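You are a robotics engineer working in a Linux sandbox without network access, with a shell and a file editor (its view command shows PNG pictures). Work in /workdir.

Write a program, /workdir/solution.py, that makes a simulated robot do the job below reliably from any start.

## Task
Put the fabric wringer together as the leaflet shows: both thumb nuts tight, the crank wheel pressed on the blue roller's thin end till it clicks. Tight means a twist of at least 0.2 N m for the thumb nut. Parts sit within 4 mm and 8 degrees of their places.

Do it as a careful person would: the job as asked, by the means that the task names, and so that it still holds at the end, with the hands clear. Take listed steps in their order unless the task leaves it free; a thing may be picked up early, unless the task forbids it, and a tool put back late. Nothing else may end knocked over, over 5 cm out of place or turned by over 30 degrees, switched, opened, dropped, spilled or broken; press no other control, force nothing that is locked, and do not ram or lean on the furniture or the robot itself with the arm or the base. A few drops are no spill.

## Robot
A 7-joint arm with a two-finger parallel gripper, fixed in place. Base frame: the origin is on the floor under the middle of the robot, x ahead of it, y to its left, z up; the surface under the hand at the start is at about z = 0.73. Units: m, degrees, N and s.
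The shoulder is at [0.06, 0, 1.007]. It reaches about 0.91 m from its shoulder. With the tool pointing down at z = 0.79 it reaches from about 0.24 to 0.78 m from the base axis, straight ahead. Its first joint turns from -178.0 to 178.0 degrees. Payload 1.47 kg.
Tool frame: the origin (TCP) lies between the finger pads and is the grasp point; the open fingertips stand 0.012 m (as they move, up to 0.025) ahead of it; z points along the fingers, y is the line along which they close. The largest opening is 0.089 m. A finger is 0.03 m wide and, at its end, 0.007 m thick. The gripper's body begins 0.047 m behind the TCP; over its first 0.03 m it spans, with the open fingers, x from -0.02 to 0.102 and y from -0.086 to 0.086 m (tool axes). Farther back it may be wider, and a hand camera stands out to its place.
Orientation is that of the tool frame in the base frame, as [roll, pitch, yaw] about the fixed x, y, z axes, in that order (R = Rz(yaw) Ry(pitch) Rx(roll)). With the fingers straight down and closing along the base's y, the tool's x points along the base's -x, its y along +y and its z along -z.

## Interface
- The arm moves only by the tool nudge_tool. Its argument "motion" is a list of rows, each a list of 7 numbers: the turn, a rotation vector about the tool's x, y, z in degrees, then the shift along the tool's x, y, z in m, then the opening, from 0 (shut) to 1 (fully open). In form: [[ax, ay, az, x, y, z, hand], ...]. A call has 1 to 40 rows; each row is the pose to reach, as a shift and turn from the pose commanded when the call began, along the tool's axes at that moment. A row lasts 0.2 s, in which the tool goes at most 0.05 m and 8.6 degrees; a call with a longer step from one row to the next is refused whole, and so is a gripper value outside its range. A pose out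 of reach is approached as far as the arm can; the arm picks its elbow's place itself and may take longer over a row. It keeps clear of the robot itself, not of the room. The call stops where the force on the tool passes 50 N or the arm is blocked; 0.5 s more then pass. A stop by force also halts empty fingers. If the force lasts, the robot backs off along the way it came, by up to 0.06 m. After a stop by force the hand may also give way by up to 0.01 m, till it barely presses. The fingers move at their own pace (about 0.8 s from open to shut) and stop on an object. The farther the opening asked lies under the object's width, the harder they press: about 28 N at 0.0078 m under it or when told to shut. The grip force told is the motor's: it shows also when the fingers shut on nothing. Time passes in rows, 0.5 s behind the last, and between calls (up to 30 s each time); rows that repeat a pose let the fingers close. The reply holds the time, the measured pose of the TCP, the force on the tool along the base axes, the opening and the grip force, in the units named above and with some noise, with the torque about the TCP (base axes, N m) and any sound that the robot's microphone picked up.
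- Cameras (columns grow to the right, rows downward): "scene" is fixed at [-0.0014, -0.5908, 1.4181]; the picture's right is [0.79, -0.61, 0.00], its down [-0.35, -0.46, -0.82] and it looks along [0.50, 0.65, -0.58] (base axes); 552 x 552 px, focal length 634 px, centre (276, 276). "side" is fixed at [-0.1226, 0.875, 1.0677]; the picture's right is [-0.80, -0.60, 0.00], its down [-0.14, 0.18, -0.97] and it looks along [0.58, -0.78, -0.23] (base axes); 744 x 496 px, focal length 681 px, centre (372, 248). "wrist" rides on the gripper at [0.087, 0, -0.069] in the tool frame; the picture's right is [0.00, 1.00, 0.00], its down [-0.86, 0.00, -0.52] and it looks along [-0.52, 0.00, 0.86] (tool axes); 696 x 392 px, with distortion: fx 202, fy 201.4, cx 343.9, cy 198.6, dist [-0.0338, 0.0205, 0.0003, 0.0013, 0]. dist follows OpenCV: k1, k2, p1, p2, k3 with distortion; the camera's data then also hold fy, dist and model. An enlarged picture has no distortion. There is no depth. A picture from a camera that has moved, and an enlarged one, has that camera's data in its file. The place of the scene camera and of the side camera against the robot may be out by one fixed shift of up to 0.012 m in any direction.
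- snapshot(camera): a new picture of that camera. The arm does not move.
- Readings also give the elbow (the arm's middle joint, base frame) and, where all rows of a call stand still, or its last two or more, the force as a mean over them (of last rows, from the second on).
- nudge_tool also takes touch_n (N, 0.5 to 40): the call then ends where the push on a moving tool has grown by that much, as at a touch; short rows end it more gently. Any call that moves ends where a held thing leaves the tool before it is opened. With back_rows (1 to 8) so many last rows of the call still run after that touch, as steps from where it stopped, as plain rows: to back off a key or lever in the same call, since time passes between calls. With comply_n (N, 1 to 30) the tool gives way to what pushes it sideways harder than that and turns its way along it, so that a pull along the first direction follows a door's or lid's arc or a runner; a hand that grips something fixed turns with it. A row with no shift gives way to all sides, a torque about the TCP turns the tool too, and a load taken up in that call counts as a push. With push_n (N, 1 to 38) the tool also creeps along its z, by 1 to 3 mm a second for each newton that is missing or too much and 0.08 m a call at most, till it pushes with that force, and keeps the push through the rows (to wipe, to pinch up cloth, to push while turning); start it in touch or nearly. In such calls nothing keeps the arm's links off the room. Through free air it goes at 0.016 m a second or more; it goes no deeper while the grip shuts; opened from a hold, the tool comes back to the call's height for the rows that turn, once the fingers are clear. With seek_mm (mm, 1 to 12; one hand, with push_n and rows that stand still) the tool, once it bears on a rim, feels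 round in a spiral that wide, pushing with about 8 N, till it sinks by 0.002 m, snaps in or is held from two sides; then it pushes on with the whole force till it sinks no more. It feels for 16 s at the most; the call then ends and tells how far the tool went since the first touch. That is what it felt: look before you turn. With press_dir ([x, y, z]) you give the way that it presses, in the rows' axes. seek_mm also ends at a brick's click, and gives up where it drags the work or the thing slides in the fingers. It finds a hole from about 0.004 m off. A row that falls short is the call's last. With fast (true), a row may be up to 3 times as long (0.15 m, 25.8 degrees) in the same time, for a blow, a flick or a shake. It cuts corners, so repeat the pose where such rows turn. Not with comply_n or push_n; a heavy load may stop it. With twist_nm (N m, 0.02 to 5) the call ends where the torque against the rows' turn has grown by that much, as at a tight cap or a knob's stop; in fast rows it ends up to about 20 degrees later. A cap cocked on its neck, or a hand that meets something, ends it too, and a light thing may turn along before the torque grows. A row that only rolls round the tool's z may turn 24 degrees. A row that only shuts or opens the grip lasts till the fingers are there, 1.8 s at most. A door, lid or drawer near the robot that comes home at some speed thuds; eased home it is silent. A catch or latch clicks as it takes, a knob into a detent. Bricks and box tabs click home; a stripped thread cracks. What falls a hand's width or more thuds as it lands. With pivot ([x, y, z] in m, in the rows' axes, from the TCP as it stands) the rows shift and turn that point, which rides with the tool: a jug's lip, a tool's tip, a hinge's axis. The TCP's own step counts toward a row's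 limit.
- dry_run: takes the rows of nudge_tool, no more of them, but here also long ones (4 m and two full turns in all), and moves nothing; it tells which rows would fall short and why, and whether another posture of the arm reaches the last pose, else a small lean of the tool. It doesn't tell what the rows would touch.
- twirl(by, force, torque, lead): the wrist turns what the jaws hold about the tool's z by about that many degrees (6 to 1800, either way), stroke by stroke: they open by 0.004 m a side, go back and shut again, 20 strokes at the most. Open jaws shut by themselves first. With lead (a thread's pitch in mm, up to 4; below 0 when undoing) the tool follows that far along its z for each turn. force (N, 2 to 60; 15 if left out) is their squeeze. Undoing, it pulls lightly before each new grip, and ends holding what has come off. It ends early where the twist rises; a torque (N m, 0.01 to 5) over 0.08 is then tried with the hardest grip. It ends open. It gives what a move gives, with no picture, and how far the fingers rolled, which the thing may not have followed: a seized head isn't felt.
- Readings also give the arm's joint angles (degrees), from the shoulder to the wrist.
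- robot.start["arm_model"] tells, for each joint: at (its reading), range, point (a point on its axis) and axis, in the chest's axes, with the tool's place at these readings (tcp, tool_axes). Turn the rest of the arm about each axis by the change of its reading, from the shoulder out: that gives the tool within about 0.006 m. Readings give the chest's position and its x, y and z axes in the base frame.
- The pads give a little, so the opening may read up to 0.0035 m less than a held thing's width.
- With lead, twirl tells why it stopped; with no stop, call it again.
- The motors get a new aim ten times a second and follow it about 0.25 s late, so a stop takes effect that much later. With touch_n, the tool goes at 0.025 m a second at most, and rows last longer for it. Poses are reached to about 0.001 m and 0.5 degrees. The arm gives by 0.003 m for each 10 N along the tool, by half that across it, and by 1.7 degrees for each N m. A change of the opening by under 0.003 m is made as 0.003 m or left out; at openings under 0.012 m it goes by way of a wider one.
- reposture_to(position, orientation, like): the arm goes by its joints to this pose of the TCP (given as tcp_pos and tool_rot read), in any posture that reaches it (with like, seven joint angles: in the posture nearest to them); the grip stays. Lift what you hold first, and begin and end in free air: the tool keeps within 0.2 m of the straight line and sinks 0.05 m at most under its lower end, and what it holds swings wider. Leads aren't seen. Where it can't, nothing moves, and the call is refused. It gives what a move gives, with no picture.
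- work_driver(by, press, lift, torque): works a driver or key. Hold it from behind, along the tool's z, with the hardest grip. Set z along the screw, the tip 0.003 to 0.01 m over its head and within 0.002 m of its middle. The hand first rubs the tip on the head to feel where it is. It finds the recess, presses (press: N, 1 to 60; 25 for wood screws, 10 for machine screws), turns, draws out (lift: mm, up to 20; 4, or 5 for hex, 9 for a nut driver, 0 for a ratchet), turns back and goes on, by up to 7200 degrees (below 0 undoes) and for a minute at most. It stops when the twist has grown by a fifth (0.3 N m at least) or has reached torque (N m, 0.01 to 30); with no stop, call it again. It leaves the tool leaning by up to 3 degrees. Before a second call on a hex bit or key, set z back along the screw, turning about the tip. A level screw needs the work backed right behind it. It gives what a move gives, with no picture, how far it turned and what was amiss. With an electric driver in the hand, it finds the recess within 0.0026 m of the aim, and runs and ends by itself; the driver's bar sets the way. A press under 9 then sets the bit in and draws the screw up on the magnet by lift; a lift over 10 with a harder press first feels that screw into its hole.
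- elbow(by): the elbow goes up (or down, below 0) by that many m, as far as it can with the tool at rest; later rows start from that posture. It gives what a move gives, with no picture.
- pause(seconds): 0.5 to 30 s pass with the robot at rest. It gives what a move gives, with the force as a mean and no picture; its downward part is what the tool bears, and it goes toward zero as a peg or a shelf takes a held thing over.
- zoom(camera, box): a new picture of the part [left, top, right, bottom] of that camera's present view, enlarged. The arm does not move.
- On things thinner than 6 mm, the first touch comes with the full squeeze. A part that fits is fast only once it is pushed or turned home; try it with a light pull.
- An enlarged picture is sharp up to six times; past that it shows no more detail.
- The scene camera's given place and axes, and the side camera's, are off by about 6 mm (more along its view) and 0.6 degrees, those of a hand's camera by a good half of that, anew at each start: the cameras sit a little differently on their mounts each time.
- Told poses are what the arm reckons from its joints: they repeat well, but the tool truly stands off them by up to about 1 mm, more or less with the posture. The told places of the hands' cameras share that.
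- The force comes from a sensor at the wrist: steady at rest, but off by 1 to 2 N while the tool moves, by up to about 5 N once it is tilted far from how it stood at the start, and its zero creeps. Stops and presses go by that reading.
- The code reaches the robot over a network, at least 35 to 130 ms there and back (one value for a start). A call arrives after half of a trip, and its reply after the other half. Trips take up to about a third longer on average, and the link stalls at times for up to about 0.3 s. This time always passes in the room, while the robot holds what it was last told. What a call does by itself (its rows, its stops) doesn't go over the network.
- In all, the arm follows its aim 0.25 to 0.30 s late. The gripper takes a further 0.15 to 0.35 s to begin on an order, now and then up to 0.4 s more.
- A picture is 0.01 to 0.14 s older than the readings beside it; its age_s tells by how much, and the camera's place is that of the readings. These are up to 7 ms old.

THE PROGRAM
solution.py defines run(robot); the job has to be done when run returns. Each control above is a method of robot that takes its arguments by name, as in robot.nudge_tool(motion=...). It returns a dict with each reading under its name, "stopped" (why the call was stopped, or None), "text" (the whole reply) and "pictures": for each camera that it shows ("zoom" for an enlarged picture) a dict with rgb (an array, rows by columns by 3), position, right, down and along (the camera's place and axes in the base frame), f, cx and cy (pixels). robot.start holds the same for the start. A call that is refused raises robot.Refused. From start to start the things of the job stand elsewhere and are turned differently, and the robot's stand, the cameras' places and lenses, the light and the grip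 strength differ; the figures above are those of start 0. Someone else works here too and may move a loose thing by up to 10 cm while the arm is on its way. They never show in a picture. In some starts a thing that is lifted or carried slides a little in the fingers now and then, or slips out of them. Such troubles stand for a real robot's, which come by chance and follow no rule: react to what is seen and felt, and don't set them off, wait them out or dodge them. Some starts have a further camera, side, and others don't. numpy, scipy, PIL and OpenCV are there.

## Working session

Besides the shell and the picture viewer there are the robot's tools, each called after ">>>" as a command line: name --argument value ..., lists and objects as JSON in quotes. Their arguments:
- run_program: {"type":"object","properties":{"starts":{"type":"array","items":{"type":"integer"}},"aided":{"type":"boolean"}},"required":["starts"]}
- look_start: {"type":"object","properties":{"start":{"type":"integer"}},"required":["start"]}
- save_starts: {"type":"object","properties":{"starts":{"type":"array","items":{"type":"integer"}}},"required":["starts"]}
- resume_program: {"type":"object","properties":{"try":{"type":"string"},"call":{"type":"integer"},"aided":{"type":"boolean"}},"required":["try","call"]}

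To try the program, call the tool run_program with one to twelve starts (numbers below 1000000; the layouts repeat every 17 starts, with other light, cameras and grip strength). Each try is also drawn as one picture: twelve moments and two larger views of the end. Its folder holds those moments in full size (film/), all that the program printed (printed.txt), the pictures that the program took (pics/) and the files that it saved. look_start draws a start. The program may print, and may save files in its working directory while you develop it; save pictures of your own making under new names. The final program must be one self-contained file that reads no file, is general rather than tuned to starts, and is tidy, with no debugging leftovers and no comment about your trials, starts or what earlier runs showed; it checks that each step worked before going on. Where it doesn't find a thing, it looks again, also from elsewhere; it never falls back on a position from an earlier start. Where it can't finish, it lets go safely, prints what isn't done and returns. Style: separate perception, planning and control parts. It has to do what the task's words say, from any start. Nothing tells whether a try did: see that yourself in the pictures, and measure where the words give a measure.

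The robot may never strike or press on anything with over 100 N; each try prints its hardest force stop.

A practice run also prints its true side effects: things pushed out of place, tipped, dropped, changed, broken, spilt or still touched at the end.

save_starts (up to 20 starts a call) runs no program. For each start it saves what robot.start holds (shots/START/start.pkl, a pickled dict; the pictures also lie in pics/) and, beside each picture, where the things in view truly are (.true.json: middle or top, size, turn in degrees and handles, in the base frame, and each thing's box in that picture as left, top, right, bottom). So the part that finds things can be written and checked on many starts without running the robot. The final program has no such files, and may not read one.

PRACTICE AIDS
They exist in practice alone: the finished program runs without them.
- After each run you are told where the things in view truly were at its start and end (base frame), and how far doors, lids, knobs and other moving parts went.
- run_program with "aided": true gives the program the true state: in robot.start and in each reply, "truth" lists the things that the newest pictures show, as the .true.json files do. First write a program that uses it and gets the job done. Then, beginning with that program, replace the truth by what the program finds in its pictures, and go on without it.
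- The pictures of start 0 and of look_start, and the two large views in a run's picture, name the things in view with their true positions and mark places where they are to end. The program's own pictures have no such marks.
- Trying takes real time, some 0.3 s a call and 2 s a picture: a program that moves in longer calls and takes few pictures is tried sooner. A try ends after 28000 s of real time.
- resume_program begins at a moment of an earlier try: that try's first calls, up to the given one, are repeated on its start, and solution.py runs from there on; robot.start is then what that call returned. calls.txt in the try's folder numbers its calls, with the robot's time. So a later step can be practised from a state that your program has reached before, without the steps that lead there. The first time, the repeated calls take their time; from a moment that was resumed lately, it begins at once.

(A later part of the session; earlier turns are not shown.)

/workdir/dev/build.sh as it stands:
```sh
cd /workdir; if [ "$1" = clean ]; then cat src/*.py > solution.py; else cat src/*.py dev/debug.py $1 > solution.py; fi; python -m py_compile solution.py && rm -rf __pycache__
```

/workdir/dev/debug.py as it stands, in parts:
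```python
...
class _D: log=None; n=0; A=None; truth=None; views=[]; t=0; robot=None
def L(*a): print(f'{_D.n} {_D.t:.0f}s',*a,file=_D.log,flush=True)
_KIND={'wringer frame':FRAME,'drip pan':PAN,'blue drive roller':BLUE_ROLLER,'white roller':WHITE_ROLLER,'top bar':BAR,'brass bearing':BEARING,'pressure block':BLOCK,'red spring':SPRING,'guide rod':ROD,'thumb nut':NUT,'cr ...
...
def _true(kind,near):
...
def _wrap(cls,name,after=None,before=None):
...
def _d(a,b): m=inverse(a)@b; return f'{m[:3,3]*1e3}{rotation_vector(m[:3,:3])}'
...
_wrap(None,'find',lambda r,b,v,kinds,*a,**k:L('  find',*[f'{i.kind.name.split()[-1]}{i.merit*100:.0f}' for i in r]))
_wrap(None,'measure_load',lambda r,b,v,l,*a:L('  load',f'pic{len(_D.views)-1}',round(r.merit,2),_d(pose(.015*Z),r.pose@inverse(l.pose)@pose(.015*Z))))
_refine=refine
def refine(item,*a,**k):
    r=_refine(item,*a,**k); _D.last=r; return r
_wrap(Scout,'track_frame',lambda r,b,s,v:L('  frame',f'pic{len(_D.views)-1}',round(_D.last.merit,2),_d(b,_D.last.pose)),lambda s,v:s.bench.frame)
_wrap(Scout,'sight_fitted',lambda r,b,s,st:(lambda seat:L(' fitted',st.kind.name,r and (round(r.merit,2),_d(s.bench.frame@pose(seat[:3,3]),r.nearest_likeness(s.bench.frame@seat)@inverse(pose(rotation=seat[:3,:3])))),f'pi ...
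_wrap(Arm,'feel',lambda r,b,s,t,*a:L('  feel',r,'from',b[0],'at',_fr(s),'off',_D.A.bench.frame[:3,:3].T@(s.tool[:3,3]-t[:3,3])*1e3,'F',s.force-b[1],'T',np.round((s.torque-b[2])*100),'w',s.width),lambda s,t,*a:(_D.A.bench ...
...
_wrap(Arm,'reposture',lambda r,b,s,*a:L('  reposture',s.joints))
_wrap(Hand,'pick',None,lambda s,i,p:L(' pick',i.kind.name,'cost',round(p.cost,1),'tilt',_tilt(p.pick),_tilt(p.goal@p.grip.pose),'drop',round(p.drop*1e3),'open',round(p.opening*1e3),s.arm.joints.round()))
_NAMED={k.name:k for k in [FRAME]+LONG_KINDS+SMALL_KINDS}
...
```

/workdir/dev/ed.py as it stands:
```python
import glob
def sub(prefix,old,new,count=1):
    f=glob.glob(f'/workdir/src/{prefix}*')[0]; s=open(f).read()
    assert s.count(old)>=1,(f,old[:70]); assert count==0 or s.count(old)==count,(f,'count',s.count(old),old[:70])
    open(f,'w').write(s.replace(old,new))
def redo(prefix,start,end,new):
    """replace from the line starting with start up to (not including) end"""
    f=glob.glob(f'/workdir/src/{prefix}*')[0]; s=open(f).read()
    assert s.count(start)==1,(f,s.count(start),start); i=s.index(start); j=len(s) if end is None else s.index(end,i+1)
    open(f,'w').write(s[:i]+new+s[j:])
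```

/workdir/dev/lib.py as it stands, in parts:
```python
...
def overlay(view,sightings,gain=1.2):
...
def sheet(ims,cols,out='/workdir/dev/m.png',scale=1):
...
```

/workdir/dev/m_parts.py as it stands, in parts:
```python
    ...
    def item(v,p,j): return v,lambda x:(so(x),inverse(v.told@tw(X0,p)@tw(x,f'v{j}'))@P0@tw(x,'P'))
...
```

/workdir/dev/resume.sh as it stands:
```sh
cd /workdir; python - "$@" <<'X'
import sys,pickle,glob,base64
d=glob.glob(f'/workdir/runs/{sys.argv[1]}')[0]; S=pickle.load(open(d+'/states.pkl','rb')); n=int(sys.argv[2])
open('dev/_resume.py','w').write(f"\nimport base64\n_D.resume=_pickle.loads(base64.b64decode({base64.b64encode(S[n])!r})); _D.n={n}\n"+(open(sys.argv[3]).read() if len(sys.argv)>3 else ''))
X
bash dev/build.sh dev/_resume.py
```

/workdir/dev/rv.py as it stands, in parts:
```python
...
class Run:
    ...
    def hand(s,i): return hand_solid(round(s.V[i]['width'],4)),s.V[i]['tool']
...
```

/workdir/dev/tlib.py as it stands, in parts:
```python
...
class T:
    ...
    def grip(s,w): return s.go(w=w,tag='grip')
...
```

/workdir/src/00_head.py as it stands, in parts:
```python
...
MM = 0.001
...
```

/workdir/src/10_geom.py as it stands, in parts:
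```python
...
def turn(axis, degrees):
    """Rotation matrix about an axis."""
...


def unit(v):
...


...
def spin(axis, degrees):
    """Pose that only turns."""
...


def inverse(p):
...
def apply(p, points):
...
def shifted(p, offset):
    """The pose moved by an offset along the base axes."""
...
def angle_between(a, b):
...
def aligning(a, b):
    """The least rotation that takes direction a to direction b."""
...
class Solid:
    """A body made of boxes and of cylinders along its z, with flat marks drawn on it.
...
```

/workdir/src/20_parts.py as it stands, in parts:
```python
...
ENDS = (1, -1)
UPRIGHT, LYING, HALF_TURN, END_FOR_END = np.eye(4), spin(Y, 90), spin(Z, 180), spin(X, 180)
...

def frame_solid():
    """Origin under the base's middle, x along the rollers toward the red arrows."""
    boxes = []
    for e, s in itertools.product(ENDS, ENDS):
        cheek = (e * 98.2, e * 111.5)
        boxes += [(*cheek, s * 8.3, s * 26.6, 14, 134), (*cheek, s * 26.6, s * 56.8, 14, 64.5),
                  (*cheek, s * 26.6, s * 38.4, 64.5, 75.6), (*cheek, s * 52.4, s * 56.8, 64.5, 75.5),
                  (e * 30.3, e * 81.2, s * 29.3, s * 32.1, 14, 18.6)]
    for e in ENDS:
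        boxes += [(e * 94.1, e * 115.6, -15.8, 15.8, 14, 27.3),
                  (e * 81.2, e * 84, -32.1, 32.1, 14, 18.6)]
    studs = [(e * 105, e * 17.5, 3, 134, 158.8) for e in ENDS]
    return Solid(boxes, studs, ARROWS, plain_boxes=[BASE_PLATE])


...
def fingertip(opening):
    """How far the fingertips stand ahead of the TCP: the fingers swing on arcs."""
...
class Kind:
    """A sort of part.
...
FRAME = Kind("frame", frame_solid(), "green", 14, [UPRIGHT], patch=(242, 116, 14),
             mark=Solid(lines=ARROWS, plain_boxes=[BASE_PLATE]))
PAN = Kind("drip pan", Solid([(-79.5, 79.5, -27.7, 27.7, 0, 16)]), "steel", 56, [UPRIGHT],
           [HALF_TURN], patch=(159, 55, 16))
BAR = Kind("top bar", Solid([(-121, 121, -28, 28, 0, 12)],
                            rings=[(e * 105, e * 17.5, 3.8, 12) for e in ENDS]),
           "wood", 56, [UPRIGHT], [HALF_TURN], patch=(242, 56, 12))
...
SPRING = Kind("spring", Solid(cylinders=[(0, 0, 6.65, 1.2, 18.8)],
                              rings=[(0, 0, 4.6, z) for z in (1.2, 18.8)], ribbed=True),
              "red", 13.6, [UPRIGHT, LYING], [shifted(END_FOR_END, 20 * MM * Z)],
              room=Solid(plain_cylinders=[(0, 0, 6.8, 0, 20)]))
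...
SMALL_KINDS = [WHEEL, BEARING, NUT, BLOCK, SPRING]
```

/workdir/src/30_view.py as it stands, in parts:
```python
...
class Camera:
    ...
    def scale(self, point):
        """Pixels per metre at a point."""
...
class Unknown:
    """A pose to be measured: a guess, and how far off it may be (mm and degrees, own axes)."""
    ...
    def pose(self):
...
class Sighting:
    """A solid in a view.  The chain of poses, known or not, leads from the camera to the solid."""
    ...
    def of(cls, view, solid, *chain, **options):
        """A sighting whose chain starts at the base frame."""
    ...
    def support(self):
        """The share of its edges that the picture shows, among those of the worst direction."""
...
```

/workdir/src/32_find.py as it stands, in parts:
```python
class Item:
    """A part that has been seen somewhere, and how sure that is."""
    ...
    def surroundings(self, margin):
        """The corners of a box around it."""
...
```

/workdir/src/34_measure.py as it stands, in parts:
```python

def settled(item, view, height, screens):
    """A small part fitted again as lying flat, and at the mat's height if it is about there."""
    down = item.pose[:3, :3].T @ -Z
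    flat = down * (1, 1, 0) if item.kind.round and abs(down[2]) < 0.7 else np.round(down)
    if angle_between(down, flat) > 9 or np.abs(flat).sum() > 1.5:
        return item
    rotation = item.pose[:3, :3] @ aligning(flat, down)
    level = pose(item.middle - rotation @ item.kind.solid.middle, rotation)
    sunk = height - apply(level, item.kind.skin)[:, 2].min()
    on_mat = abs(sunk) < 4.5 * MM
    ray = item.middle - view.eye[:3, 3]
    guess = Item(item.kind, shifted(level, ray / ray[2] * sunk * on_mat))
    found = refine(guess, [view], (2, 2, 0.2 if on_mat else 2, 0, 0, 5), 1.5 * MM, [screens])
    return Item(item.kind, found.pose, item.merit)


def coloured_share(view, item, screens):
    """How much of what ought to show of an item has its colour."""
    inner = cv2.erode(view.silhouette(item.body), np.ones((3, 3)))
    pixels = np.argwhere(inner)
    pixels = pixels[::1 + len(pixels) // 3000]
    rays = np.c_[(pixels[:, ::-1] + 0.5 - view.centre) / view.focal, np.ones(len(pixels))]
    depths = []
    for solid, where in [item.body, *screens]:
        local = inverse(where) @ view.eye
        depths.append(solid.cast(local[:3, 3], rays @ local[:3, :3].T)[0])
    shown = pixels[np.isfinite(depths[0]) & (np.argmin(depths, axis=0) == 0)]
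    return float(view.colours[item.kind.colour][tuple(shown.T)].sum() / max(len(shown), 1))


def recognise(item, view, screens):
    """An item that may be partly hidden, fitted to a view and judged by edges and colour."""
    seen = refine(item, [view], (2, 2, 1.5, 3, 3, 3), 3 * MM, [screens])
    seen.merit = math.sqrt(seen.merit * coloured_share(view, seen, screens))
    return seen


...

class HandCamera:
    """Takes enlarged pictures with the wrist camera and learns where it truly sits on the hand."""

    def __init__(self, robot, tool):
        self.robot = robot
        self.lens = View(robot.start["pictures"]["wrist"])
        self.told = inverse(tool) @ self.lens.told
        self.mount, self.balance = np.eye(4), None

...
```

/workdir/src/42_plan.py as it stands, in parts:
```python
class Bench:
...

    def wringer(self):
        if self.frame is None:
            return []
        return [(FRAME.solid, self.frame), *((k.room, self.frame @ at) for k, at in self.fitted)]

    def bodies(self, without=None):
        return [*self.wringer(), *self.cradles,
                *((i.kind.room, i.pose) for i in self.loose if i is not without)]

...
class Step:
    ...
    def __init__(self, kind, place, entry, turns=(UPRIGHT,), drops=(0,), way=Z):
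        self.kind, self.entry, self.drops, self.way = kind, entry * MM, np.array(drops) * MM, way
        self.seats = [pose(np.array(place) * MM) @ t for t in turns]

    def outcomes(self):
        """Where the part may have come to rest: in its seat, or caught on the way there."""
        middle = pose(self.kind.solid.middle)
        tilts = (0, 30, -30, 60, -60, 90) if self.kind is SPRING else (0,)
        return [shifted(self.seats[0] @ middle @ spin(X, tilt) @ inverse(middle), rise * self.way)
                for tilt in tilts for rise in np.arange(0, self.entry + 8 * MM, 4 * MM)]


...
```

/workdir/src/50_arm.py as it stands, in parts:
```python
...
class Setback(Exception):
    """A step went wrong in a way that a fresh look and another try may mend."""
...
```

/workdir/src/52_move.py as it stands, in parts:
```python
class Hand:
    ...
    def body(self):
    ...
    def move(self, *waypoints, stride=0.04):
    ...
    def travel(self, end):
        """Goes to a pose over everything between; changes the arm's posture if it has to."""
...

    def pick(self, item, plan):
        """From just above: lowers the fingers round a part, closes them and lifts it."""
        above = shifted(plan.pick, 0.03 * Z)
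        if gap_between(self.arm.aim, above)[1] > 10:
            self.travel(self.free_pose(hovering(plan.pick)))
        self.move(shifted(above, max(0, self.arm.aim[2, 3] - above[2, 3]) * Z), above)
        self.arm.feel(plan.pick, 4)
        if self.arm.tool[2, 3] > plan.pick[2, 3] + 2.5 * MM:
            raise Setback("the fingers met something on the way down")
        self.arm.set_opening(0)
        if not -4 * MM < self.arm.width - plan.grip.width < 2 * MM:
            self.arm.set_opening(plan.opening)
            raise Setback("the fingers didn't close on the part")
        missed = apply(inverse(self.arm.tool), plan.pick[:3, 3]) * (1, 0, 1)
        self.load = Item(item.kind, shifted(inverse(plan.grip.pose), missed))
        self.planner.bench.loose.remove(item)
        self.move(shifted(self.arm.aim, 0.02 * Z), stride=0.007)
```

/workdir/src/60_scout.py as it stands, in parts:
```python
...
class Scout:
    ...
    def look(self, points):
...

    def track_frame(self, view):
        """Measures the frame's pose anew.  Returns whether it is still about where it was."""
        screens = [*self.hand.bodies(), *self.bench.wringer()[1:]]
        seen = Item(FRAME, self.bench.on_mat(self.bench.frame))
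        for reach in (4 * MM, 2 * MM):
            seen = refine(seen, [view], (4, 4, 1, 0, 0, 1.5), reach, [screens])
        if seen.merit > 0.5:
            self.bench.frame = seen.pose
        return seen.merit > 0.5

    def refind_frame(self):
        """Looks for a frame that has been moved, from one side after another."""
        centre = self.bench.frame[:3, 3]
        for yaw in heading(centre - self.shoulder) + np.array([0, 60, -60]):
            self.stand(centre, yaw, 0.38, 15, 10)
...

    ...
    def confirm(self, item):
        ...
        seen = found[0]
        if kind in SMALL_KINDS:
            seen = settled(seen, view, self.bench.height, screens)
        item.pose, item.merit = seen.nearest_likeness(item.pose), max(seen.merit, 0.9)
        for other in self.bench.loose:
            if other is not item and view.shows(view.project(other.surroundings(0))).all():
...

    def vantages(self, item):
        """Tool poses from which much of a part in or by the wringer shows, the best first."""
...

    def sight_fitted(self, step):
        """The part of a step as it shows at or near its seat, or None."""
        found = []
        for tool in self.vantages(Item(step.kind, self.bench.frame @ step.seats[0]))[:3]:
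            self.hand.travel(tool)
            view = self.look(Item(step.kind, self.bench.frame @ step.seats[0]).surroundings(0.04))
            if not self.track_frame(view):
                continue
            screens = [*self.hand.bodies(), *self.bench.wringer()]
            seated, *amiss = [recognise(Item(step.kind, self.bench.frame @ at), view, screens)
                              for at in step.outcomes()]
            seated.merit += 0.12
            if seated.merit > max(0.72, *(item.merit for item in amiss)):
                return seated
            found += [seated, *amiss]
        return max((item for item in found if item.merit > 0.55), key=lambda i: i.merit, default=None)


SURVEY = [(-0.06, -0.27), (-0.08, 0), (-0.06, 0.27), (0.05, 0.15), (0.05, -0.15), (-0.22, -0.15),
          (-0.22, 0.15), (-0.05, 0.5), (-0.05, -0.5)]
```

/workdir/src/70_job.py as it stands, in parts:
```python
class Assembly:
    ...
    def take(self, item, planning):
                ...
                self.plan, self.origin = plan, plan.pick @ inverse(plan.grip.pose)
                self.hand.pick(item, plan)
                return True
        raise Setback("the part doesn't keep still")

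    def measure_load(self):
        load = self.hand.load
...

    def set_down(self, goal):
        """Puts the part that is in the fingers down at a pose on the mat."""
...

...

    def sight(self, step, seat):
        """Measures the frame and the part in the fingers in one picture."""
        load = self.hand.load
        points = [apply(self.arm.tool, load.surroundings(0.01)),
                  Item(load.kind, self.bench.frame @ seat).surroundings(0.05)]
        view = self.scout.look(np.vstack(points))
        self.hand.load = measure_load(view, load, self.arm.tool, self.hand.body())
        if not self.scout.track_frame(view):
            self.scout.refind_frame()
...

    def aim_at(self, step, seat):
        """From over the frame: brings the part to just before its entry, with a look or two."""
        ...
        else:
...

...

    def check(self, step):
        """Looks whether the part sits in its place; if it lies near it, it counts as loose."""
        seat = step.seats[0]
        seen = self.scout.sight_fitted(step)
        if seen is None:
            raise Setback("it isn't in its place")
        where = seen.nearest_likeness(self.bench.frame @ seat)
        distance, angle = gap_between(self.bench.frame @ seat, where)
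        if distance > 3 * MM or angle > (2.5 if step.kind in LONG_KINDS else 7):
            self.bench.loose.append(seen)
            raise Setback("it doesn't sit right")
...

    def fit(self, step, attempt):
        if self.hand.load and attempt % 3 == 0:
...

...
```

View /workdir/dev/m.png

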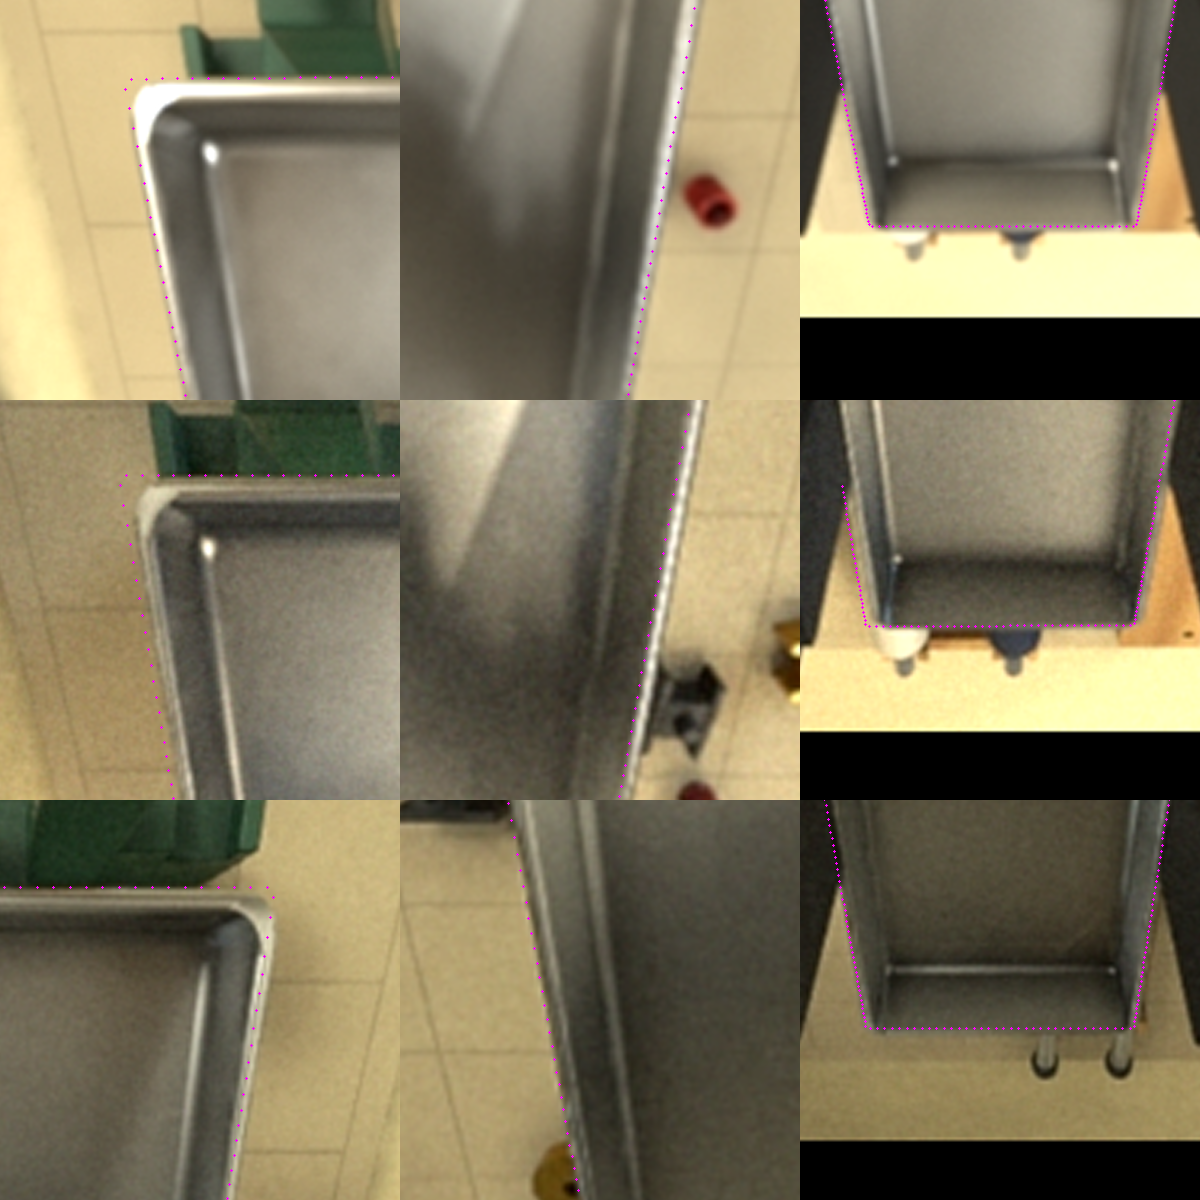

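```bash
cd /workdir && python - <<'E'
exec(open('dev/ed.py').read())
# pan: inner edge of the rim; frame with the bar on
sub('20_','''def frame_solid():
    """Origin under the base's middle, x along the rollers toward the red arrows."""
    boxes = []
''','''def frame_solid(*boxes):
    """Origin under the base's middle, x along the rollers toward the red arrows."""
    boxes = list(boxes)
''')
sub('20_','''PAN = Kind("drip pan", Solid([(-79.5, 79.5, -27.7, 27.7, 0, 16)]), "steel", 56, [UPRIGHT],
           [HALF_TURN], patch=(159, 55, 16))''','''CAPPED_FRAME = Kind("frame", frame_solid((-121, 121, -28, 28, 134, 146)), "green", 14, [UPRIGHT])
PAN_RIM = [pair for e in ENDS for pair in (((-74, e * 25.9, 16), (74, e * 25.9, 16)),
                                           ((e * 77.7, -22, 16), (e * 77.7, 22, 16)))]
PAN = Kind("drip pan", Solid([(-79.5, 79.5, -27.7, 27.7, 0, 16)], lines=PAN_RIM), "steel", 56,
           [UPRIGHT], [HALF_TURN], patch=(159, 55, 16))''')
redo('34_','def settled(','def coloured_share','''def polished(item, view, screens):
    """A small part's best fit from starts all round it: gloss and shadows mislead its colour."""
    toward = unit((view.eye[:3, 3] - item.middle) * (1, 1, 0))
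    starts = [shifted(item.pose, (ahead * toward + aside * np.cross(Z, toward)) * MM)
              for aside in (0, -4, 4) for ahead in (0, -3, 3, -6, 6, -9, 9)]
    best = None
    for start in starts:
        found = refine(Item(item.kind, start), [view], (3, 3, 2, 3, 3, 8), 2.5 * MM, [screens])
        if best is None or found.merit > best.merit + 0.05:
            best = found
        if best.merit > 0.85:
            break
    return Item(item.kind, best.pose, item.merit)


def settled(item, view, height, screens):
    """A part fitted again as lying flat, and at the mat's height if it is about there."""
    down = item.pose[:3, :3].T @ -Z
    flat = down * (1, 1, 0) if item.kind.round and abs(down[2]) < 0.7 else np.round(down)
    if angle_between(down, flat) > (9 if item.kind in SMALL_KINDS else 2) or np.abs(flat).sum() > 1.5:
        return item
    rotation = item.pose[:3, :3] @ aligning(flat, down)
    level = pose(item.middle - rotation @ item.kind.solid.middle, rotation)
    sunk = height - apply(level, item.kind.skin)[:, 2].min()
    on_mat = abs(sunk) < 4.5 * MM
    ray = item.middle - view.eye[:3, 3]
    guess = Item(item.kind, shifted(level, ray / ray[2] * sunk * on_mat))
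    found = refine(guess, [view], (2, 2, 0 if on_mat else 2, 0, 0, 5), 1.5 * MM, [screens])
    return Item(item.kind, found.pose, item.merit)


''')
redo('34_','def recognise(','class HandCamera','''def recognise(item, view, screens, spread):
    """An item that may be partly hidden, fitted to a view and judged by edges and colour."""
    seen = refine(item, [view], spread, 3 * MM, [screens])
    seen.merit = math.sqrt(seen.merit * coloured_share(view, seen, screens))
    return seen


def measure_load(view, load, tool, screens, lifted):
    """How a part lies in the fingers, as an item in the tool frame.

    One picture hardly tells a shift across the fingers from a slide along them.  But till it is
    lifted the part keeps its height, and from then on it can only slide down or tip.
    """
    pads = pose((fingertip(load.kind.across) - 5 * MM) * Z)

    def fitted(x, z, tilt, spread):
        unknown = Unknown(pads @ pose((x * MM, 0, z * MM), turn(Y, tilt)), spread)
        sighting = Sighting.of(view, load.kind.solid, tool, unknown, inverse(pads) @ load.pose,
                               screens=screens)
        fit([sighting], 3 * MM)
        return Item(load.kind, unknown.pose @ inverse(pads) @ load.pose, sighting.support())

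    if lifted:
        steady = fitted(0, 0, 0, (0.15, 0.3, 0, 0, 0, 0.2))
        spread = (0.2 + 4 * abs(tool[2, 0]), 0.3, 2.5, 0.3, 4, 0.3)
        starts = itertools.product([0], (0, 4, 8, -4), (0, -5, 5, -12, 12, -22, 22))
    else:
        spread = (2.5, 0.6, 0.2, 0.3, 0.3, 1)
        steady, starts = fitted(0, 0, 0, spread), [(x, 0, 0) for x in (-4, 4, -8, 8, -12, 12)]
    best, lead = steady, 0.1
    for start in starts:
        other = fitted(*start, spread)
        if other.merit > best.merit + lead:
            best, lead = other, 0.03
        if best.merit > 0.8:
            break
    return best


''')
redo('42_','    def wringer(self)','    def bodies(self, without','''    def wringer(self):
        if self.frame is None:
            return []
        return [(FRAME.solid, self.frame), *((k.room, self.frame @ at) for k, at in self.fitted)]

''')
redo('60_','    def track_frame(','    def refind_frame','''    def track_frame(self, view, added=()):
        """Measures the frame's pose anew.  Returns whether it is still about where it was.

        added: a (kind, seat) pair that is taken to be fitted too.
        """
        fitted, frame = [*self.bench.fitted, *added], self.bench.on_mat(self.bench.frame)
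        screens = [*self.hand.bodies(), *((k.room, frame @ at) for k, at in fitted if k is not BAR)]
        seen = Item(CAPPED_FRAME if any(kind is BAR for kind, _ in fitted) else FRAME, frame)
        for reach in (4 * MM, 2 * MM):
            seen = refine(seen, [view], (4, 4, 1, 0, 0, 1.5), reach, [screens])
        if seen.merit > 0.5:
            self.bench.frame = seen.pose
        return seen.merit > 0.5

''')
sub('60_','''        if kind in SMALL_KINDS:
            seen = settled(seen, view, self.bench.height, screens)
''','''        if kind in SMALL_KINDS:
            seen = polished(seen, view, screens)
        seen = settled(seen, view, self.bench.height, screens)
''')
redo('60_','    def sight_fitted','\n\nSURVEY','''    def sight_fitted(self, step):
        """Whether the part of a step shows in its seat, and if not, where near it, if at all."""
        kind, seat, doubtful = step.kind, step.seats[0], []
        for tool in self.vantages(Item(kind, self.bench.frame @ seat))[:3]:
            self.hand.travel(tool)
            view = self.look(Item(kind, self.bench.frame @ seat).surroundings(0.04))
            if not (self.track_frame(view, [(kind, seat)]) or self.track_frame(view)):
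                continue
            frame, screens = self.bench.frame, [*self.hand.bodies(), *self.bench.wringer()]
            seated = recognise(Item(kind, frame @ seat), view, screens, step.play)
            amiss = max((recognise(Item(kind, frame @ at), view, screens, (2, 2, 1.5, 3, 3, 3))
                         for at in step.mishaps()), key=lambda item: item.merit)
            lead = seated.merit + 0.12 - amiss.merit
            if seated.merit > 0.6 and lead > 0:
                return True, None
            doubtful.append((lead, seated.merit, amiss))
        if sum(d[0] for d in doubtful) > 0 and max(d[1] for d in doubtful) > 0.45:
            return True, None
        return False, max((d[2] for d in doubtful if d[2].merit > 0.55), key=lambda i: i.merit,
                          default=None)
''')
redo('42_','    def outcomes(self)','\n\nRELEASE','''        self.play = (1, 1, 0.5, 2, 2, 2) if kind in SMALL_KINDS else (1.2, 0.7, 0.4, 0.3, 0.3, 0.5)

    def mishaps(self):
        """Where the part may have been caught on the way to its seat."""
        middle = pose(self.kind.solid.middle)
        tilts = (0, 30, -30, 60, -60, 90) if self.kind is SPRING else (0,)
        return [shifted(self.seats[0] @ middle @ spin(X, tilt) @ inverse(middle), rise * self.way)
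                for tilt in tilts for rise in np.arange(0, self.entry + 8 * MM, 4 * MM)
                if tilt or rise]
''')
sub('42_','for t in turns]\n\n        self.play','for t in turns]\n        self.play')
redo('70_','    def check(self','    def fit(self','''    def check(self, step):
        """Looks whether the part sits in its place; if it lies near it, it counts as loose."""
        seated, stray = self.scout.sight_fitted(step)
        if stray:
            self.bench.loose.append(stray)
        if not seated:
            raise Setback("it doesn't sit right" if stray else "it isn't in its place")
        self.bench.fitted.append((step.kind, step.seats[0]))

''')
redo('70_','    def measure_load(self)','    def set_down','''    def measure_load(self, points=(), lifted=True):
        """Measures the part in the fingers in a picture, which also shows the points."""
        load, tool = self.hand.load, self.arm.tool
        view = self.scout.look([*apply(tool, load.surroundings(0.012)), *points])
        screens = [self.hand.body(), *self.bench.wringer()]
        self.hand.load = measure_load(view, load, tool, screens, lifted)
        return view

''')
redo('70_','    def sight(self','    def aim_at','''    def sight(self, step, seat):
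        """Measures the frame and the part in the fingers in one picture."""
        view = self.measure_load(Item(step.kind, self.bench.frame @ seat).surroundings(0.05))
        if not self.scout.track_frame(view):
            self.scout.refind_frame()
            raise Setback("the frame has been moved")

''')
sub('70_','''                self.hand.pick(item, plan)
''','''                self.hand.grip(item, plan)
                self.measure_load(lifted=False)
                self.hand.move(shifted(self.arm.aim, 0.02 * Z), stride=0.007)
''')
sub('52_','''    def pick(self, item, plan):
        """From just above: lowers the fingers round a part, closes them and lifts it."""''','''    def grip(self, item, plan):
        """From just above: lowers the fingers round a part and closes them."""''')
sub('52_','''        self.planner.bench.loose.remove(item)
        self.move(shifted(self.arm.aim, 0.02 * Z), stride=0.007)
''','''        self.planner.bench.loose.remove(item)
''')
s=open('dev/debug.py').read()
s=s.replace("_wrap(Hand,'pick'","_wrap(Hand,'grip'")
a=s.index("_wrap(Scout,'sight_fitted'"); b=s.index('\n',a)
s=s[:a]+'''_D.rec=[]
_wrap(None,'recognise',lambda r,b,*a:_D.rec.append((len(_D.views)-1,r.merit)))
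def _sf(r,b,s,st):
    per={}
    for p,m in _D.rec: per.setdefault(p,[]).append(m)
    _D.rec=[]
    L(' fitted',st.kind.name,r[0],r[1] and _d(s.bench.frame@st.seats[0],r[1].pose),*[f'pic{p}:{m[0]:.2f}/{max(m[1:]):.2f}' for p,m in per.items()],_true(st.kind,apply(s.bench.frame@st.seats[0],st.kind.solid.middle)))
_wrap(Scout,'sight_fitted',_sf)'''+s[b:]
s=s.replace("lambda r,b,s,v:L('  frame'","lambda r,b,s,v,*a:L('  frame'").replace("lambda s,v:s.bench.frame","lambda s,v,*a:s.bench.frame")
a=s.index("_wrap(None,'measure_load'"); b=s.index('\n',a)
s=s[:a]+'''def _ml(r,b,v,l,T,*a):
    mid=np.vstack(l.kind.room.hulls); mid=(mid.min(0)+mid.max(0))/2; c=[t for t in _D.truth or [] if _KIND.get(t['name']) is l.kind]; e=''
    if c: t=min(c,key=lambda t:np.linalg.norm(t['centre']-T[:3,3])); e=f"true{(apply(inverse(T),t['centre'])-apply(r.pose,mid))*1e3} tilt{t['tilt']}"
    L('  load',f'pic{len(_D.views)-1}',round(r.merit,2),_d(pose(.015*Z),r.pose@inverse(l.pose)@pose(.015*Z)),e)
_wrap(None,'measure_load',_ml)'''+s[b:]
open('dev/debug.py','w').write(s)
E
bash dev/resume.sh 023_start0 408; sed -n 405,410p runs/023_start0/calls.txt
```

```text
405 608.4 s nudge_tool
406 608.5 s dry_run
407 610.8 s nudge_tool
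408 610.9 s zoom
409 612.5 s dry_run
410 617.1 s nudge_tool
```

>>> resume_program --try "023_start0" --call 408 --aided true

```text
start 0: the program ran to its end; ended at 1228 s after 163 calls; force stops 0; side effects: none; picture: runs/024_start0/film.png
truly, at the start (base frame, m): wringer frame middle [0.499, 0.102, 0.819], turned -90.0 degrees; drip pan middle [0.438, -0.228, 0.747], turned -90.0 degrees; blue drive roller middle [0.489, 0.397, 0.764], turned 180.0 degrees; white roller middle [0.561, 0.407, 0.764], turned 180.0 degrees; top bar middle [0.389, 0.407, 0.745], turned -90.0 degrees; brass bearing middle [0.404, 0.214, 0.748], turned -45.0 degrees; pressure block middle [0.28, 0.197, 0.752], turned 60.0 degrees; red spring middle [0.292, 0.11, 0.749], turned -168.0 degrees; guide rod middle [0.523, -0.198, 0.757], turned 0.0 degrees; brass bearing middle [0.298, 0.074, 0.748], turned -68.0 degrees; pressure block middle [0.393, 0.116, 0.752], turned -91.0 degrees; red spring middle [0.482, -0.05, 0.749], turned -165.0 degrees; guide rod middle [0.571, -0.198, 0.757], turned 0.0 degrees; thumb nut middle [0.408, -0.019, 0.746], turned -84.0 degrees; thumb nut middle [0.343, -0.172, 0.746], turned -90.0 degrees; crank wheel middle [0.295, -0.039, 0.767], turned -177.0 degrees
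truly, at the end (base frame, m): wringer frame middle [0.499, 0.102, 0.819], turned -90.0 degrees; drip pan middle [0.5, 0.102, 0.76], turned 90.0 degrees; blue drive roller middle [0.498, 0.093, 0.791], turned 180.0 degrees; white roller middle [0.499, 0.103, 0.827], turned 180.0 degrees; top bar middle [0.499, 0.102, 0.879], turned -90.0 degrees; brass bearing middle [0.498, -0.003, 0.775], turned -90.0 degrees; pressure block middle [0.498, -0.002, 0.847], turned -90.0 degrees; red spring middle [0.499, -0.002, 0.862], turned 161.0 degrees; guide rod middle [0.543, 0.101, 0.809], turned 180.0 degrees; brass bearing middle [0.499, 0.208, 0.775], turned -90.0 degrees; pressure block middle [0.499, 0.208, 0.847], turned 90.0 degrees; guide rod middle [0.453, 0.102, 0.809], turned 0.0 degrees; thumb nut middle [0.481, 0.207, 0.892], turned 65.0 degrees; thumb nut middle [0.516, -0.003, 0.892], turned -92.0 degrees; crank wheel middle [0.497, -0.046, 0.791], turned 180.0 degrees; beige work board middle [0.454, 0.102, 0.734], turned -90.0 degrees
The wringer is assembled.
real 1173 cpu 87
```

```bash
cd /workdir && cut -c1-165 runs/024_start0/log.txt | grep -v "  find"
```

```text
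409 0s STEP top bar 1
412 617s  confirm top bar pic0 [-0.7 -0.8 -0.3][ 0.  0. -0.] up 1.0 z 0.0 true[-0.4  0.5  0.2] tilt0
412 617s  pick top bar cost 0.3 tilt 0 0 drop 0 open 72 [ 38.  20.  14. 114.  -7.  47. -34.]
414 621s   feel False from [ 0.4 -0.8 -0.7] at [-304.2 -111.4   21.9] off [ 0.8 -1.3 -1.1] F [0.1 0.1 0. ] T [0. 2. 0.] w 0.0715
416 623s   load pic1 0.9 [-0.3  0.3 -0. ][-0.   0.2  0.1] true[ 0.8 -0.6 -0.2] tilt0
420 629s   load pic2 0.89 [-0.   0.4 -0. ][ 0. -0.  0.] true[ 1.3 -0.8 -0.3] tilt1
420 629s   frame pic2 0.8 [ 0.5 -0.7 -0.3][ 0.   0.  -0.1]
422 632s   load pic3 0.9 [-0.   0.1  0. ][-0.   0.  -0.1] true[ 1.1 -0.5  0.3] tilt0
424 635s   feel False from [-0.3  0.8  0.1] at [  0.2   0.5 173.1] off [ 0.   1.3 -0.2] F [-0.3 -0.1  0.3] T [ 1.  0. -3.] w 0.056
424 635s   ease True 18.0 [ 0.1  1.3 15.7]
425 636s   feel False from [ 0.   1.2 -0.2] at [  0.2  -0.  157.4] off [ 0.   0.7 -0.3] F [ 0.3  0.1 -0.3] T [-1.  1.  3.] w 0.056
425 636s   ease True 2.0 [ 0.1  0.8 -0. ]
430 643s   frame pic4 0.81 [-0.7 -0.  -0.2][0. 0. 0.]
430 643s  fitted top bar True None pic4:0.88/0.80 true[0.2 0.2 0.2] tilt0
430 643s STEP thumb nut 1
433 650s  confirm thumb nut pic5 [0.2 0.1 0.5][-0.4  0.1  0. ] up 1.0 z 0.0 true[ 0.4 -0.2 -0.3] tilt0
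433 650s  pick thumb nut cost 0.3 tilt 0 0 drop 0 open 44 [ -9. -15. -24. 154.  -9.  41.   5.]
435 654s   feel False from [0.6 0.4 1. ] at [ 274.3 -156.    28.7] off [ 0.5 -0.2  0.9] F [0.  0.2 0.1] T [-3. -1. -1.] w 0.0444
437 656s   load pic6 0.94 [ 0.5  0.2 -0.1][ 0.1 -0.1 -0. ] true[ 0.5 -0.1 -0.7] tilt0
441 661s   load pic7 0.91 [-0.1  0.2  0. ][-0. -0.  0.] true[ 0.6 -0.1 -0.9] tilt0
441 661s   frame pic7 0.83 [0.3 0.3 0.1][0. 0. 0.]
443 663s   load pic8 0.77 [-0.1  0.3  0. ][0. 0. 0.] true[ 1.  -0.7 -0.3] tilt0
443 663s   frame pic8 0.82 [-0.1 -0.2 -0.1][ 0.  0. -0.]
445 666s   feel True from [-0.7  0.9 -0.7] at [104.   18.8 187.8] off [-0.3  1.1  6.9] F [-0.4  0.   0.9] T [0. 1. 0.] w 0.026
446 668s   push 6 at [104.   19.2 187.8] F [-0.3  0.1  3.9] T [-1.  1. -1.] turn [0.  0.1 0. ] w 0.026
447 669s   push 9 at [104.   19.2 187.8] F [-0.7  0.   4. ] T [1. 2. 0.] turn [0. 0. 0.] w 0.026
448 670s   push 12 at [104.   19.3 187.8] F [-0.3 -0.6  2.6] T [-5.  3.  0.] turn [-0.1 -0.2 -0.1] w 0.026
448 670s   ease False 8.0 [-0.2  1.7 13.6]
452 673s   load pic9 0.84 [-0.2 -0.2  0. ][-0. -0.  0.] true[ 0.9 -1.  -0.7] tilt1
452 673s   frame pic9 0.79 [-0.1 -0.1  0.2][0.  0.  0.1]
454 674s   load pic10 0.84 [ 0.2 -0.   0. ][ 0. -0. -0.] true[ 1.  -0.5 -0.6] tilt1
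454 674s   frame pic10 0.79 [ 0.2  0.3 -0.3][ 0.  0. -0.]
456 677s   feel False from [-0.1 -1.1 -1.1] at [104.3  16.9 180.8] off [-0.2 -0.4 -0.5] F [-0.2  0.   0.1] T [ 2. -3.  0.] w 0.026
456 677s   ease True 8.0 [-0.2 -1.   6.6]
459 745s   twirl False [104.2  16.9 175.8] : 1050.0 strokes: 7
460 807s   twirl False [104.2  17.4 172.6] : 900.0 strokes: 6
461 842s   ! twirl the twist at the wrist rose to the torque asked for
461 842s   twirl True [104.5  17.  171.6] : 222.0 strokes: 4 stopped: th
466 847s   frame pic11 0.76 [-0.6 -0.4 -0.3][0. 0. 0.]
466 847s  fitted thumb nut True None pic11:0.93/0.90 true[-0.2  0.   0. ] tilt0
466 847s STEP thumb nut 1
469 856s  confirm thumb nut pic12 [0.3 0.9 0.1][-1.   0.2 -0. ] up 1.0 z 0.0 true[-0.1 -0.3 -0.3] tilt0
469 856s  pick thumb nut cost 1.1 tilt 0 0 drop 0 open 44 [-18. -11.  14. 152.   6.  39. 131.]
471 859s   feel False from [-0.3 -0.1  0. ] at [120.4 -89.5  27.9] off [-0.4 -0.  -0.2] F [0.  0.1 0.1] T [-3.  1.  0.] w 0.0448
473 861s   load pic13 0.99 [-0.5 -0.1 -0. ][ 0.  0. -0.] true[ 0.8 -0.6 -0.7] tilt0
478 871s   load pic14 0.92 [0.  0.5 0. ][-0. -0. -0.] true[ 0.7 -0.7 -0. ] tilt0
478 871s   frame pic14 0.77 [ 0.8 -0.8 -0.8][0.  0.  0.1]
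480 872s   load pic15 0.94 [-0.1  0.2 -0. ][-0. -0.  0.] true[ 1.  -0.6 -0.6] tilt0
480 872s   frame pic15 0.8 [0.1 0.  0.6][ 0.  0. -0.]
482 876s   feel True from [0.1 0.2 0.5] at [-105.4  -17.5  180. ] off [ 0.3 -0.   0.7] F [ 0.  -0.1 -0.9] T [5. 0. 1.] w 0.0272
482 876s   ease True 8.0 [0.2 0.  6.2]
485 942s   twirl False [-105.9  -16.8  177.7] : 1050.0 strokes: 7
486 1005s   twirl False [-106.5  -16.5  173.9] : 900.0 strokes: 6
487 1040s   ! twirl the twist at the wrist rose to the torque asked for
487 1040s   twirl True [-106.3  -16.2  172.5] : 247.0 strokes: 4 stopped: th
492 1045s   frame pic16 0.71 [-0.9  0.7  0.5][ 0.   0.  -0.3]
492 1045s  fitted thumb nut True None pic16:0.86/0.82 true[-0.8 -0.1 -0.2] tilt0
492 1045s STEP guide rod 1
495 1080s  confirm guide rod pic17 [ 0.5 -0.4  0.2][ 0.2 -0.   0. ] up 0.0 z 17.5 true[ 1.  -0.1  0.7] tilt90
495 1080s  pick guide rod cost 1.3 tilt 0 40 drop 0 open 28 [-11.  15. -13. 119.   4.  47.  63.]
497 1084s   feel False from [ 0.5 -0.4 -0.2] at [299.5  25.7  38.4] off [-0.3 -0.3 -0. ] F [0.2 0.2 0. ] T [-2.  4.  1.] w 0.028
499 1086s   load pic18 0.86 [-0.2 -0.1  0. ][ 0.  -0.   0.2] true[ 0.3 -0.3 -0.7] tilt90
504 1098s   load pic19 0.75 [-0.1  0.   2.8][ 0.  -1.3 -0.1] true[ 0.4 -0.8 -3.2] tilt90
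504 1098s   frame pic19 0.75 [ 0.5  0.4 -0.6][0.  0.  0.2]
506 1100s   load pic20 0.59 [-0.1  0.3 -1.5][-0.   0.7 -0.1] true[ 0.4 -0.4 -1.3] tilt89
506 1100s   frame pic20 0.81 [0.  0.7 0.6][ 0.   0.  -0.2]
508 1104s   feel True from [ 0.3 -0.3 -0.4] at [-0.1 58.9 90.4] off [-0.2 -0.6  1.3] F [-0.5  0.   0.4] T [2. 3. 6.] w 0.012
508 1104s   ease True 3.0 [-0.3 -0.7  2.7]
509 1106s   feel True from [-0.2 -0.6 -0.2] at [-0.2 58.9 90.8] off [-0.3 -0.6  2.9] F [ 0.1  0.  -0.2] T [ 2.  0. -3.] w 0.012
510 1107s   push 6 at [ 0.2 58.2 86.9] F [-1.4  0.1  1.7] T [-17.   3.   6.] turn [-0.1  0.2  0.1] w 0.012
510 1107s   ease True 2.0 [ 0.1 -1.5 -0.7]
515 1114s   frame pic21 0.77 [-0.3 -1.5 -0.4][0.  0.  0.4]
515 1114s  fitted guide rod True None pic21:0.71/0.63 true[-0.8 -0.8  0.2] tilt90
515 1114s STEP guide rod 1
518 1144s  confirm guide rod pic22 [0.5 0.7 0.5][ 0.2 -0.  -0. ] up 0.0 z 17.7 true[ 0.5 -0.2  0.5] tilt90
518 1144s  pick guide rod cost 2.2 tilt 0 15 drop 22 open 28 [-15.  22.  -7. 108.   4.  50.  66.]
520 1147s   feel False from [-0.2  0.3 -0.9] at [299.3  72.6  38.3] off [-0.3  0.3 -0.8] F [ 0.1 -0.1  0.1] T [2. 1. 0.] w 0.028
522 1149s   load pic23 0.66 [1.  0.2 0. ][-0.   0.1  0.1] true[-0.7 -0.2 -0.5] tilt90
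524 1150s   dry would fall short: row 31, 32 (row 31: joint 7 at its end (1 is at the shoulder); short by 0.001 m and 51.0 degrees; another posture of the arm reache
527 1160s   reposture [ 15.7 -15.6  -0.5 122.5  -4.8  58.6 -72.6]
529 1162s   load pic24 0.72 [0.  0.1 0. ][-0. -0. -0.] true[-0.7  0.1 -0.3] tilt90
529 1162s   frame pic24 0.74 [0.  0.4 0.4][ 0.  0. -0.]
531 1165s   load pic25 0.77 [ 0.1  0.2 -2.1][0.  1.  0.1] true[-1.  -0.6  1.6] tilt90
531 1165s   frame pic25 0.77 [0.4 0.3 0.2][ 0.  0. -0.]
533 1168s   feel False from [ 0.6 -0.1  0. ] at [  1.4 -53.2 109.6] off [ 0.3 -0.1 -0.3] F [0.  0.1 0.1] T [-1. -1.  0.] w 0.0116
533 1168s   ease True 24.0 [ 0.3 -0.1 21.6]
539 1174s   frame pic26 0.71 [-0.5  0.   0.2][0.  0.  0.1]
539 1174s  fitted guide rod True None pic26:0.78/0.52 true[-0.6  0.2 -0.5] tilt90
539 1174s STEP crank wheel 1
542 1181s  confirm crank wheel pic27 [-1.7  0.  -0.8][ 0.9  0.7 -0. ] up 1.0 z 0.0 true[ 0.8  0.4 13. ] tilt0
542 1181s  pick crank wheel cost 0.7 tilt 45 52 drop 0 open 72 [  2.  14. -12. 127.   2.  84.  -1.]
544 1184s   feel False from [-0.1 -0.  -0.2] at [ 142.8 -197.3   31.8] off [ 0.3 -0.4 -0.1] F [-0.2 -0.1  0. ] T [ 1. -2. -2.] w 0.0713
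546 1186s   load pic28 0.77 [-0.7  0.1 -0. ][ 0.1  0.  -0.6] true[ 0.3 -0.9  0.1] tilt0
550 1194s   load pic29 0.88 [ 1.2  0.2 -2.5][ 0.  -2.4  0. ] true[-1.2 -0.3  2.9] tilt90
550 1194s   frame pic29 0.59 [1.1 0.3 0.1][ 0.   0.  -0.2]
552 1197s   load pic30 0.89 [-0.7  0.   0.5][-0.   2.1  0. ] true[-0.  -0.7  1.8] tilt92
552 1197s   frame pic30 0.86 [ 0.5  0.6 -0.7][ 0.   0.  -0.2]
554 1200s   feel True from [ 0.3 -0.  -0.3] at [168.4   1.7  56.4] off [ 8.4 -0.8 -0.8] F [ 0.1  0.2 -0.1] T [-1.  2.  3.] w 0.0556
556 1203s   feel True from [-0.2 -0.3 -0.1] at [166.7   2.6  57.3] off [6.7 0.2 0.1] F [ 0.5 -0.3  0.5] T [ 6.  1. -2.] w 0.0556
558 1206s   feel True from [ 0.3 -0.7 -0.4] at [167.9   4.4  56.5] off [ 7.9 -0.1 -0.7] F [ 0.4 -0.4  0. ] T [-1.  3.  4.] w 0.0556
560 1210s   feel True from [ 0.4 -0.7 -0.2] at [167.7   0.1  56.9] off [ 7.7 -0.4 -0.3] F [-0.1 -0.5  0.5] T [ 0. -2. -1.] w 0.0556
562 1213s   feel False from [-0.4 -0.5 -0.5] at [159.9   1.9  58.5] off [-0.1 -0.5 -0.7] F [ 0.4 -0.3 -0.7] T [-2. -2. -3.] w 0.0556
563 1215s   ! nudge_tool stopped in row 8: the force on the tool changed by as much as was asked; the commanded pose now lies on the row's line, as far along as the 
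563 1215s   feel True from [-0.1 -0.5 -0.7] at [150.1   1.6  58.2] off [ 5.1 -0.8 -1. ] F [-0.2 -0.5 -0.1] T [ 7. -1. 16.] w 0.0556
569 1225s   frame pic31 0.8 [-1.4 -0.9 -0.2][0.  0.  0.4]
569 1225s  fitted crank wheel True None pic31:0.74/0.53 true[ -2.  -12.1   0.5] tilt90
```

View /workdir/runs/024_start0/film.png

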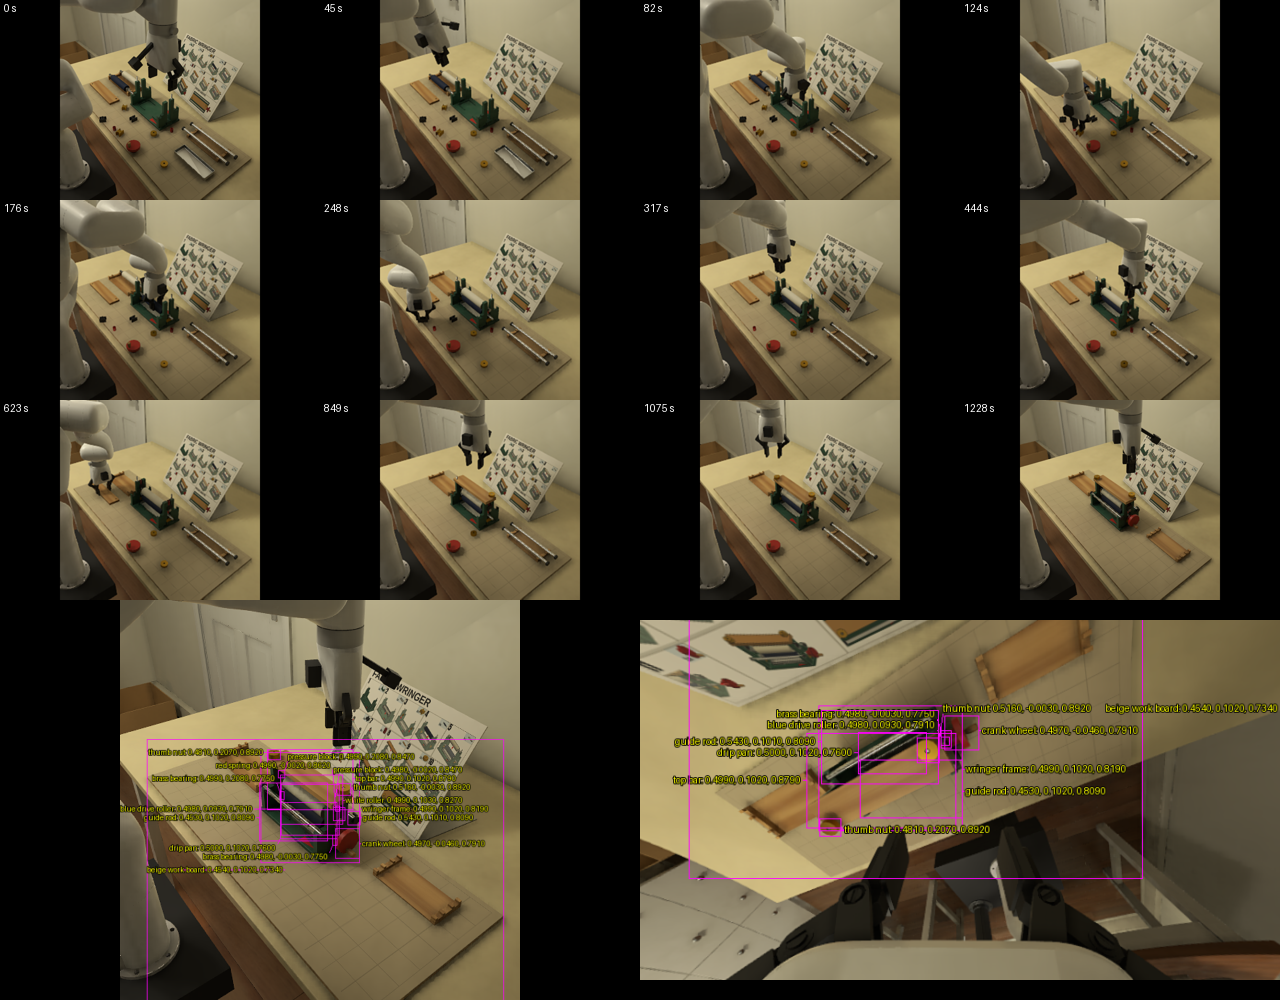

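```bash
cd /workdir && cat > dev/a.py <<'E'
exec(open('/workdir/dev/rv.py').read())
R=Run('024_start0'); ims=[]
for ref,ii in ((19,(18,19,20)),(29,(28,29,30))):
  it=R.load(ref)
  for i in ii:
    v=R.view(i); T=R.V[i]['tool']
    s=Sighting.of(v,it.kind.solid,T@it.pose,screens=[R.hand(i)])
    print(i,round(s.support(),2),round(v.scale(apply(T,it.middle))/1000,1))
    ims.append(overlay(v,[s],1.3))
sheet([ims[0],ims[3],ims[1],ims[4],ims[2],ims[5]],2)
E
OMP_NUM_THREADS=1 python dev/a.py
```

```text
18 0.38 1.6
19 0.37 1.6
20 0.39 1.6
28 0.3 4.5
29 0.37 3.7
30 0.18 1.7
```

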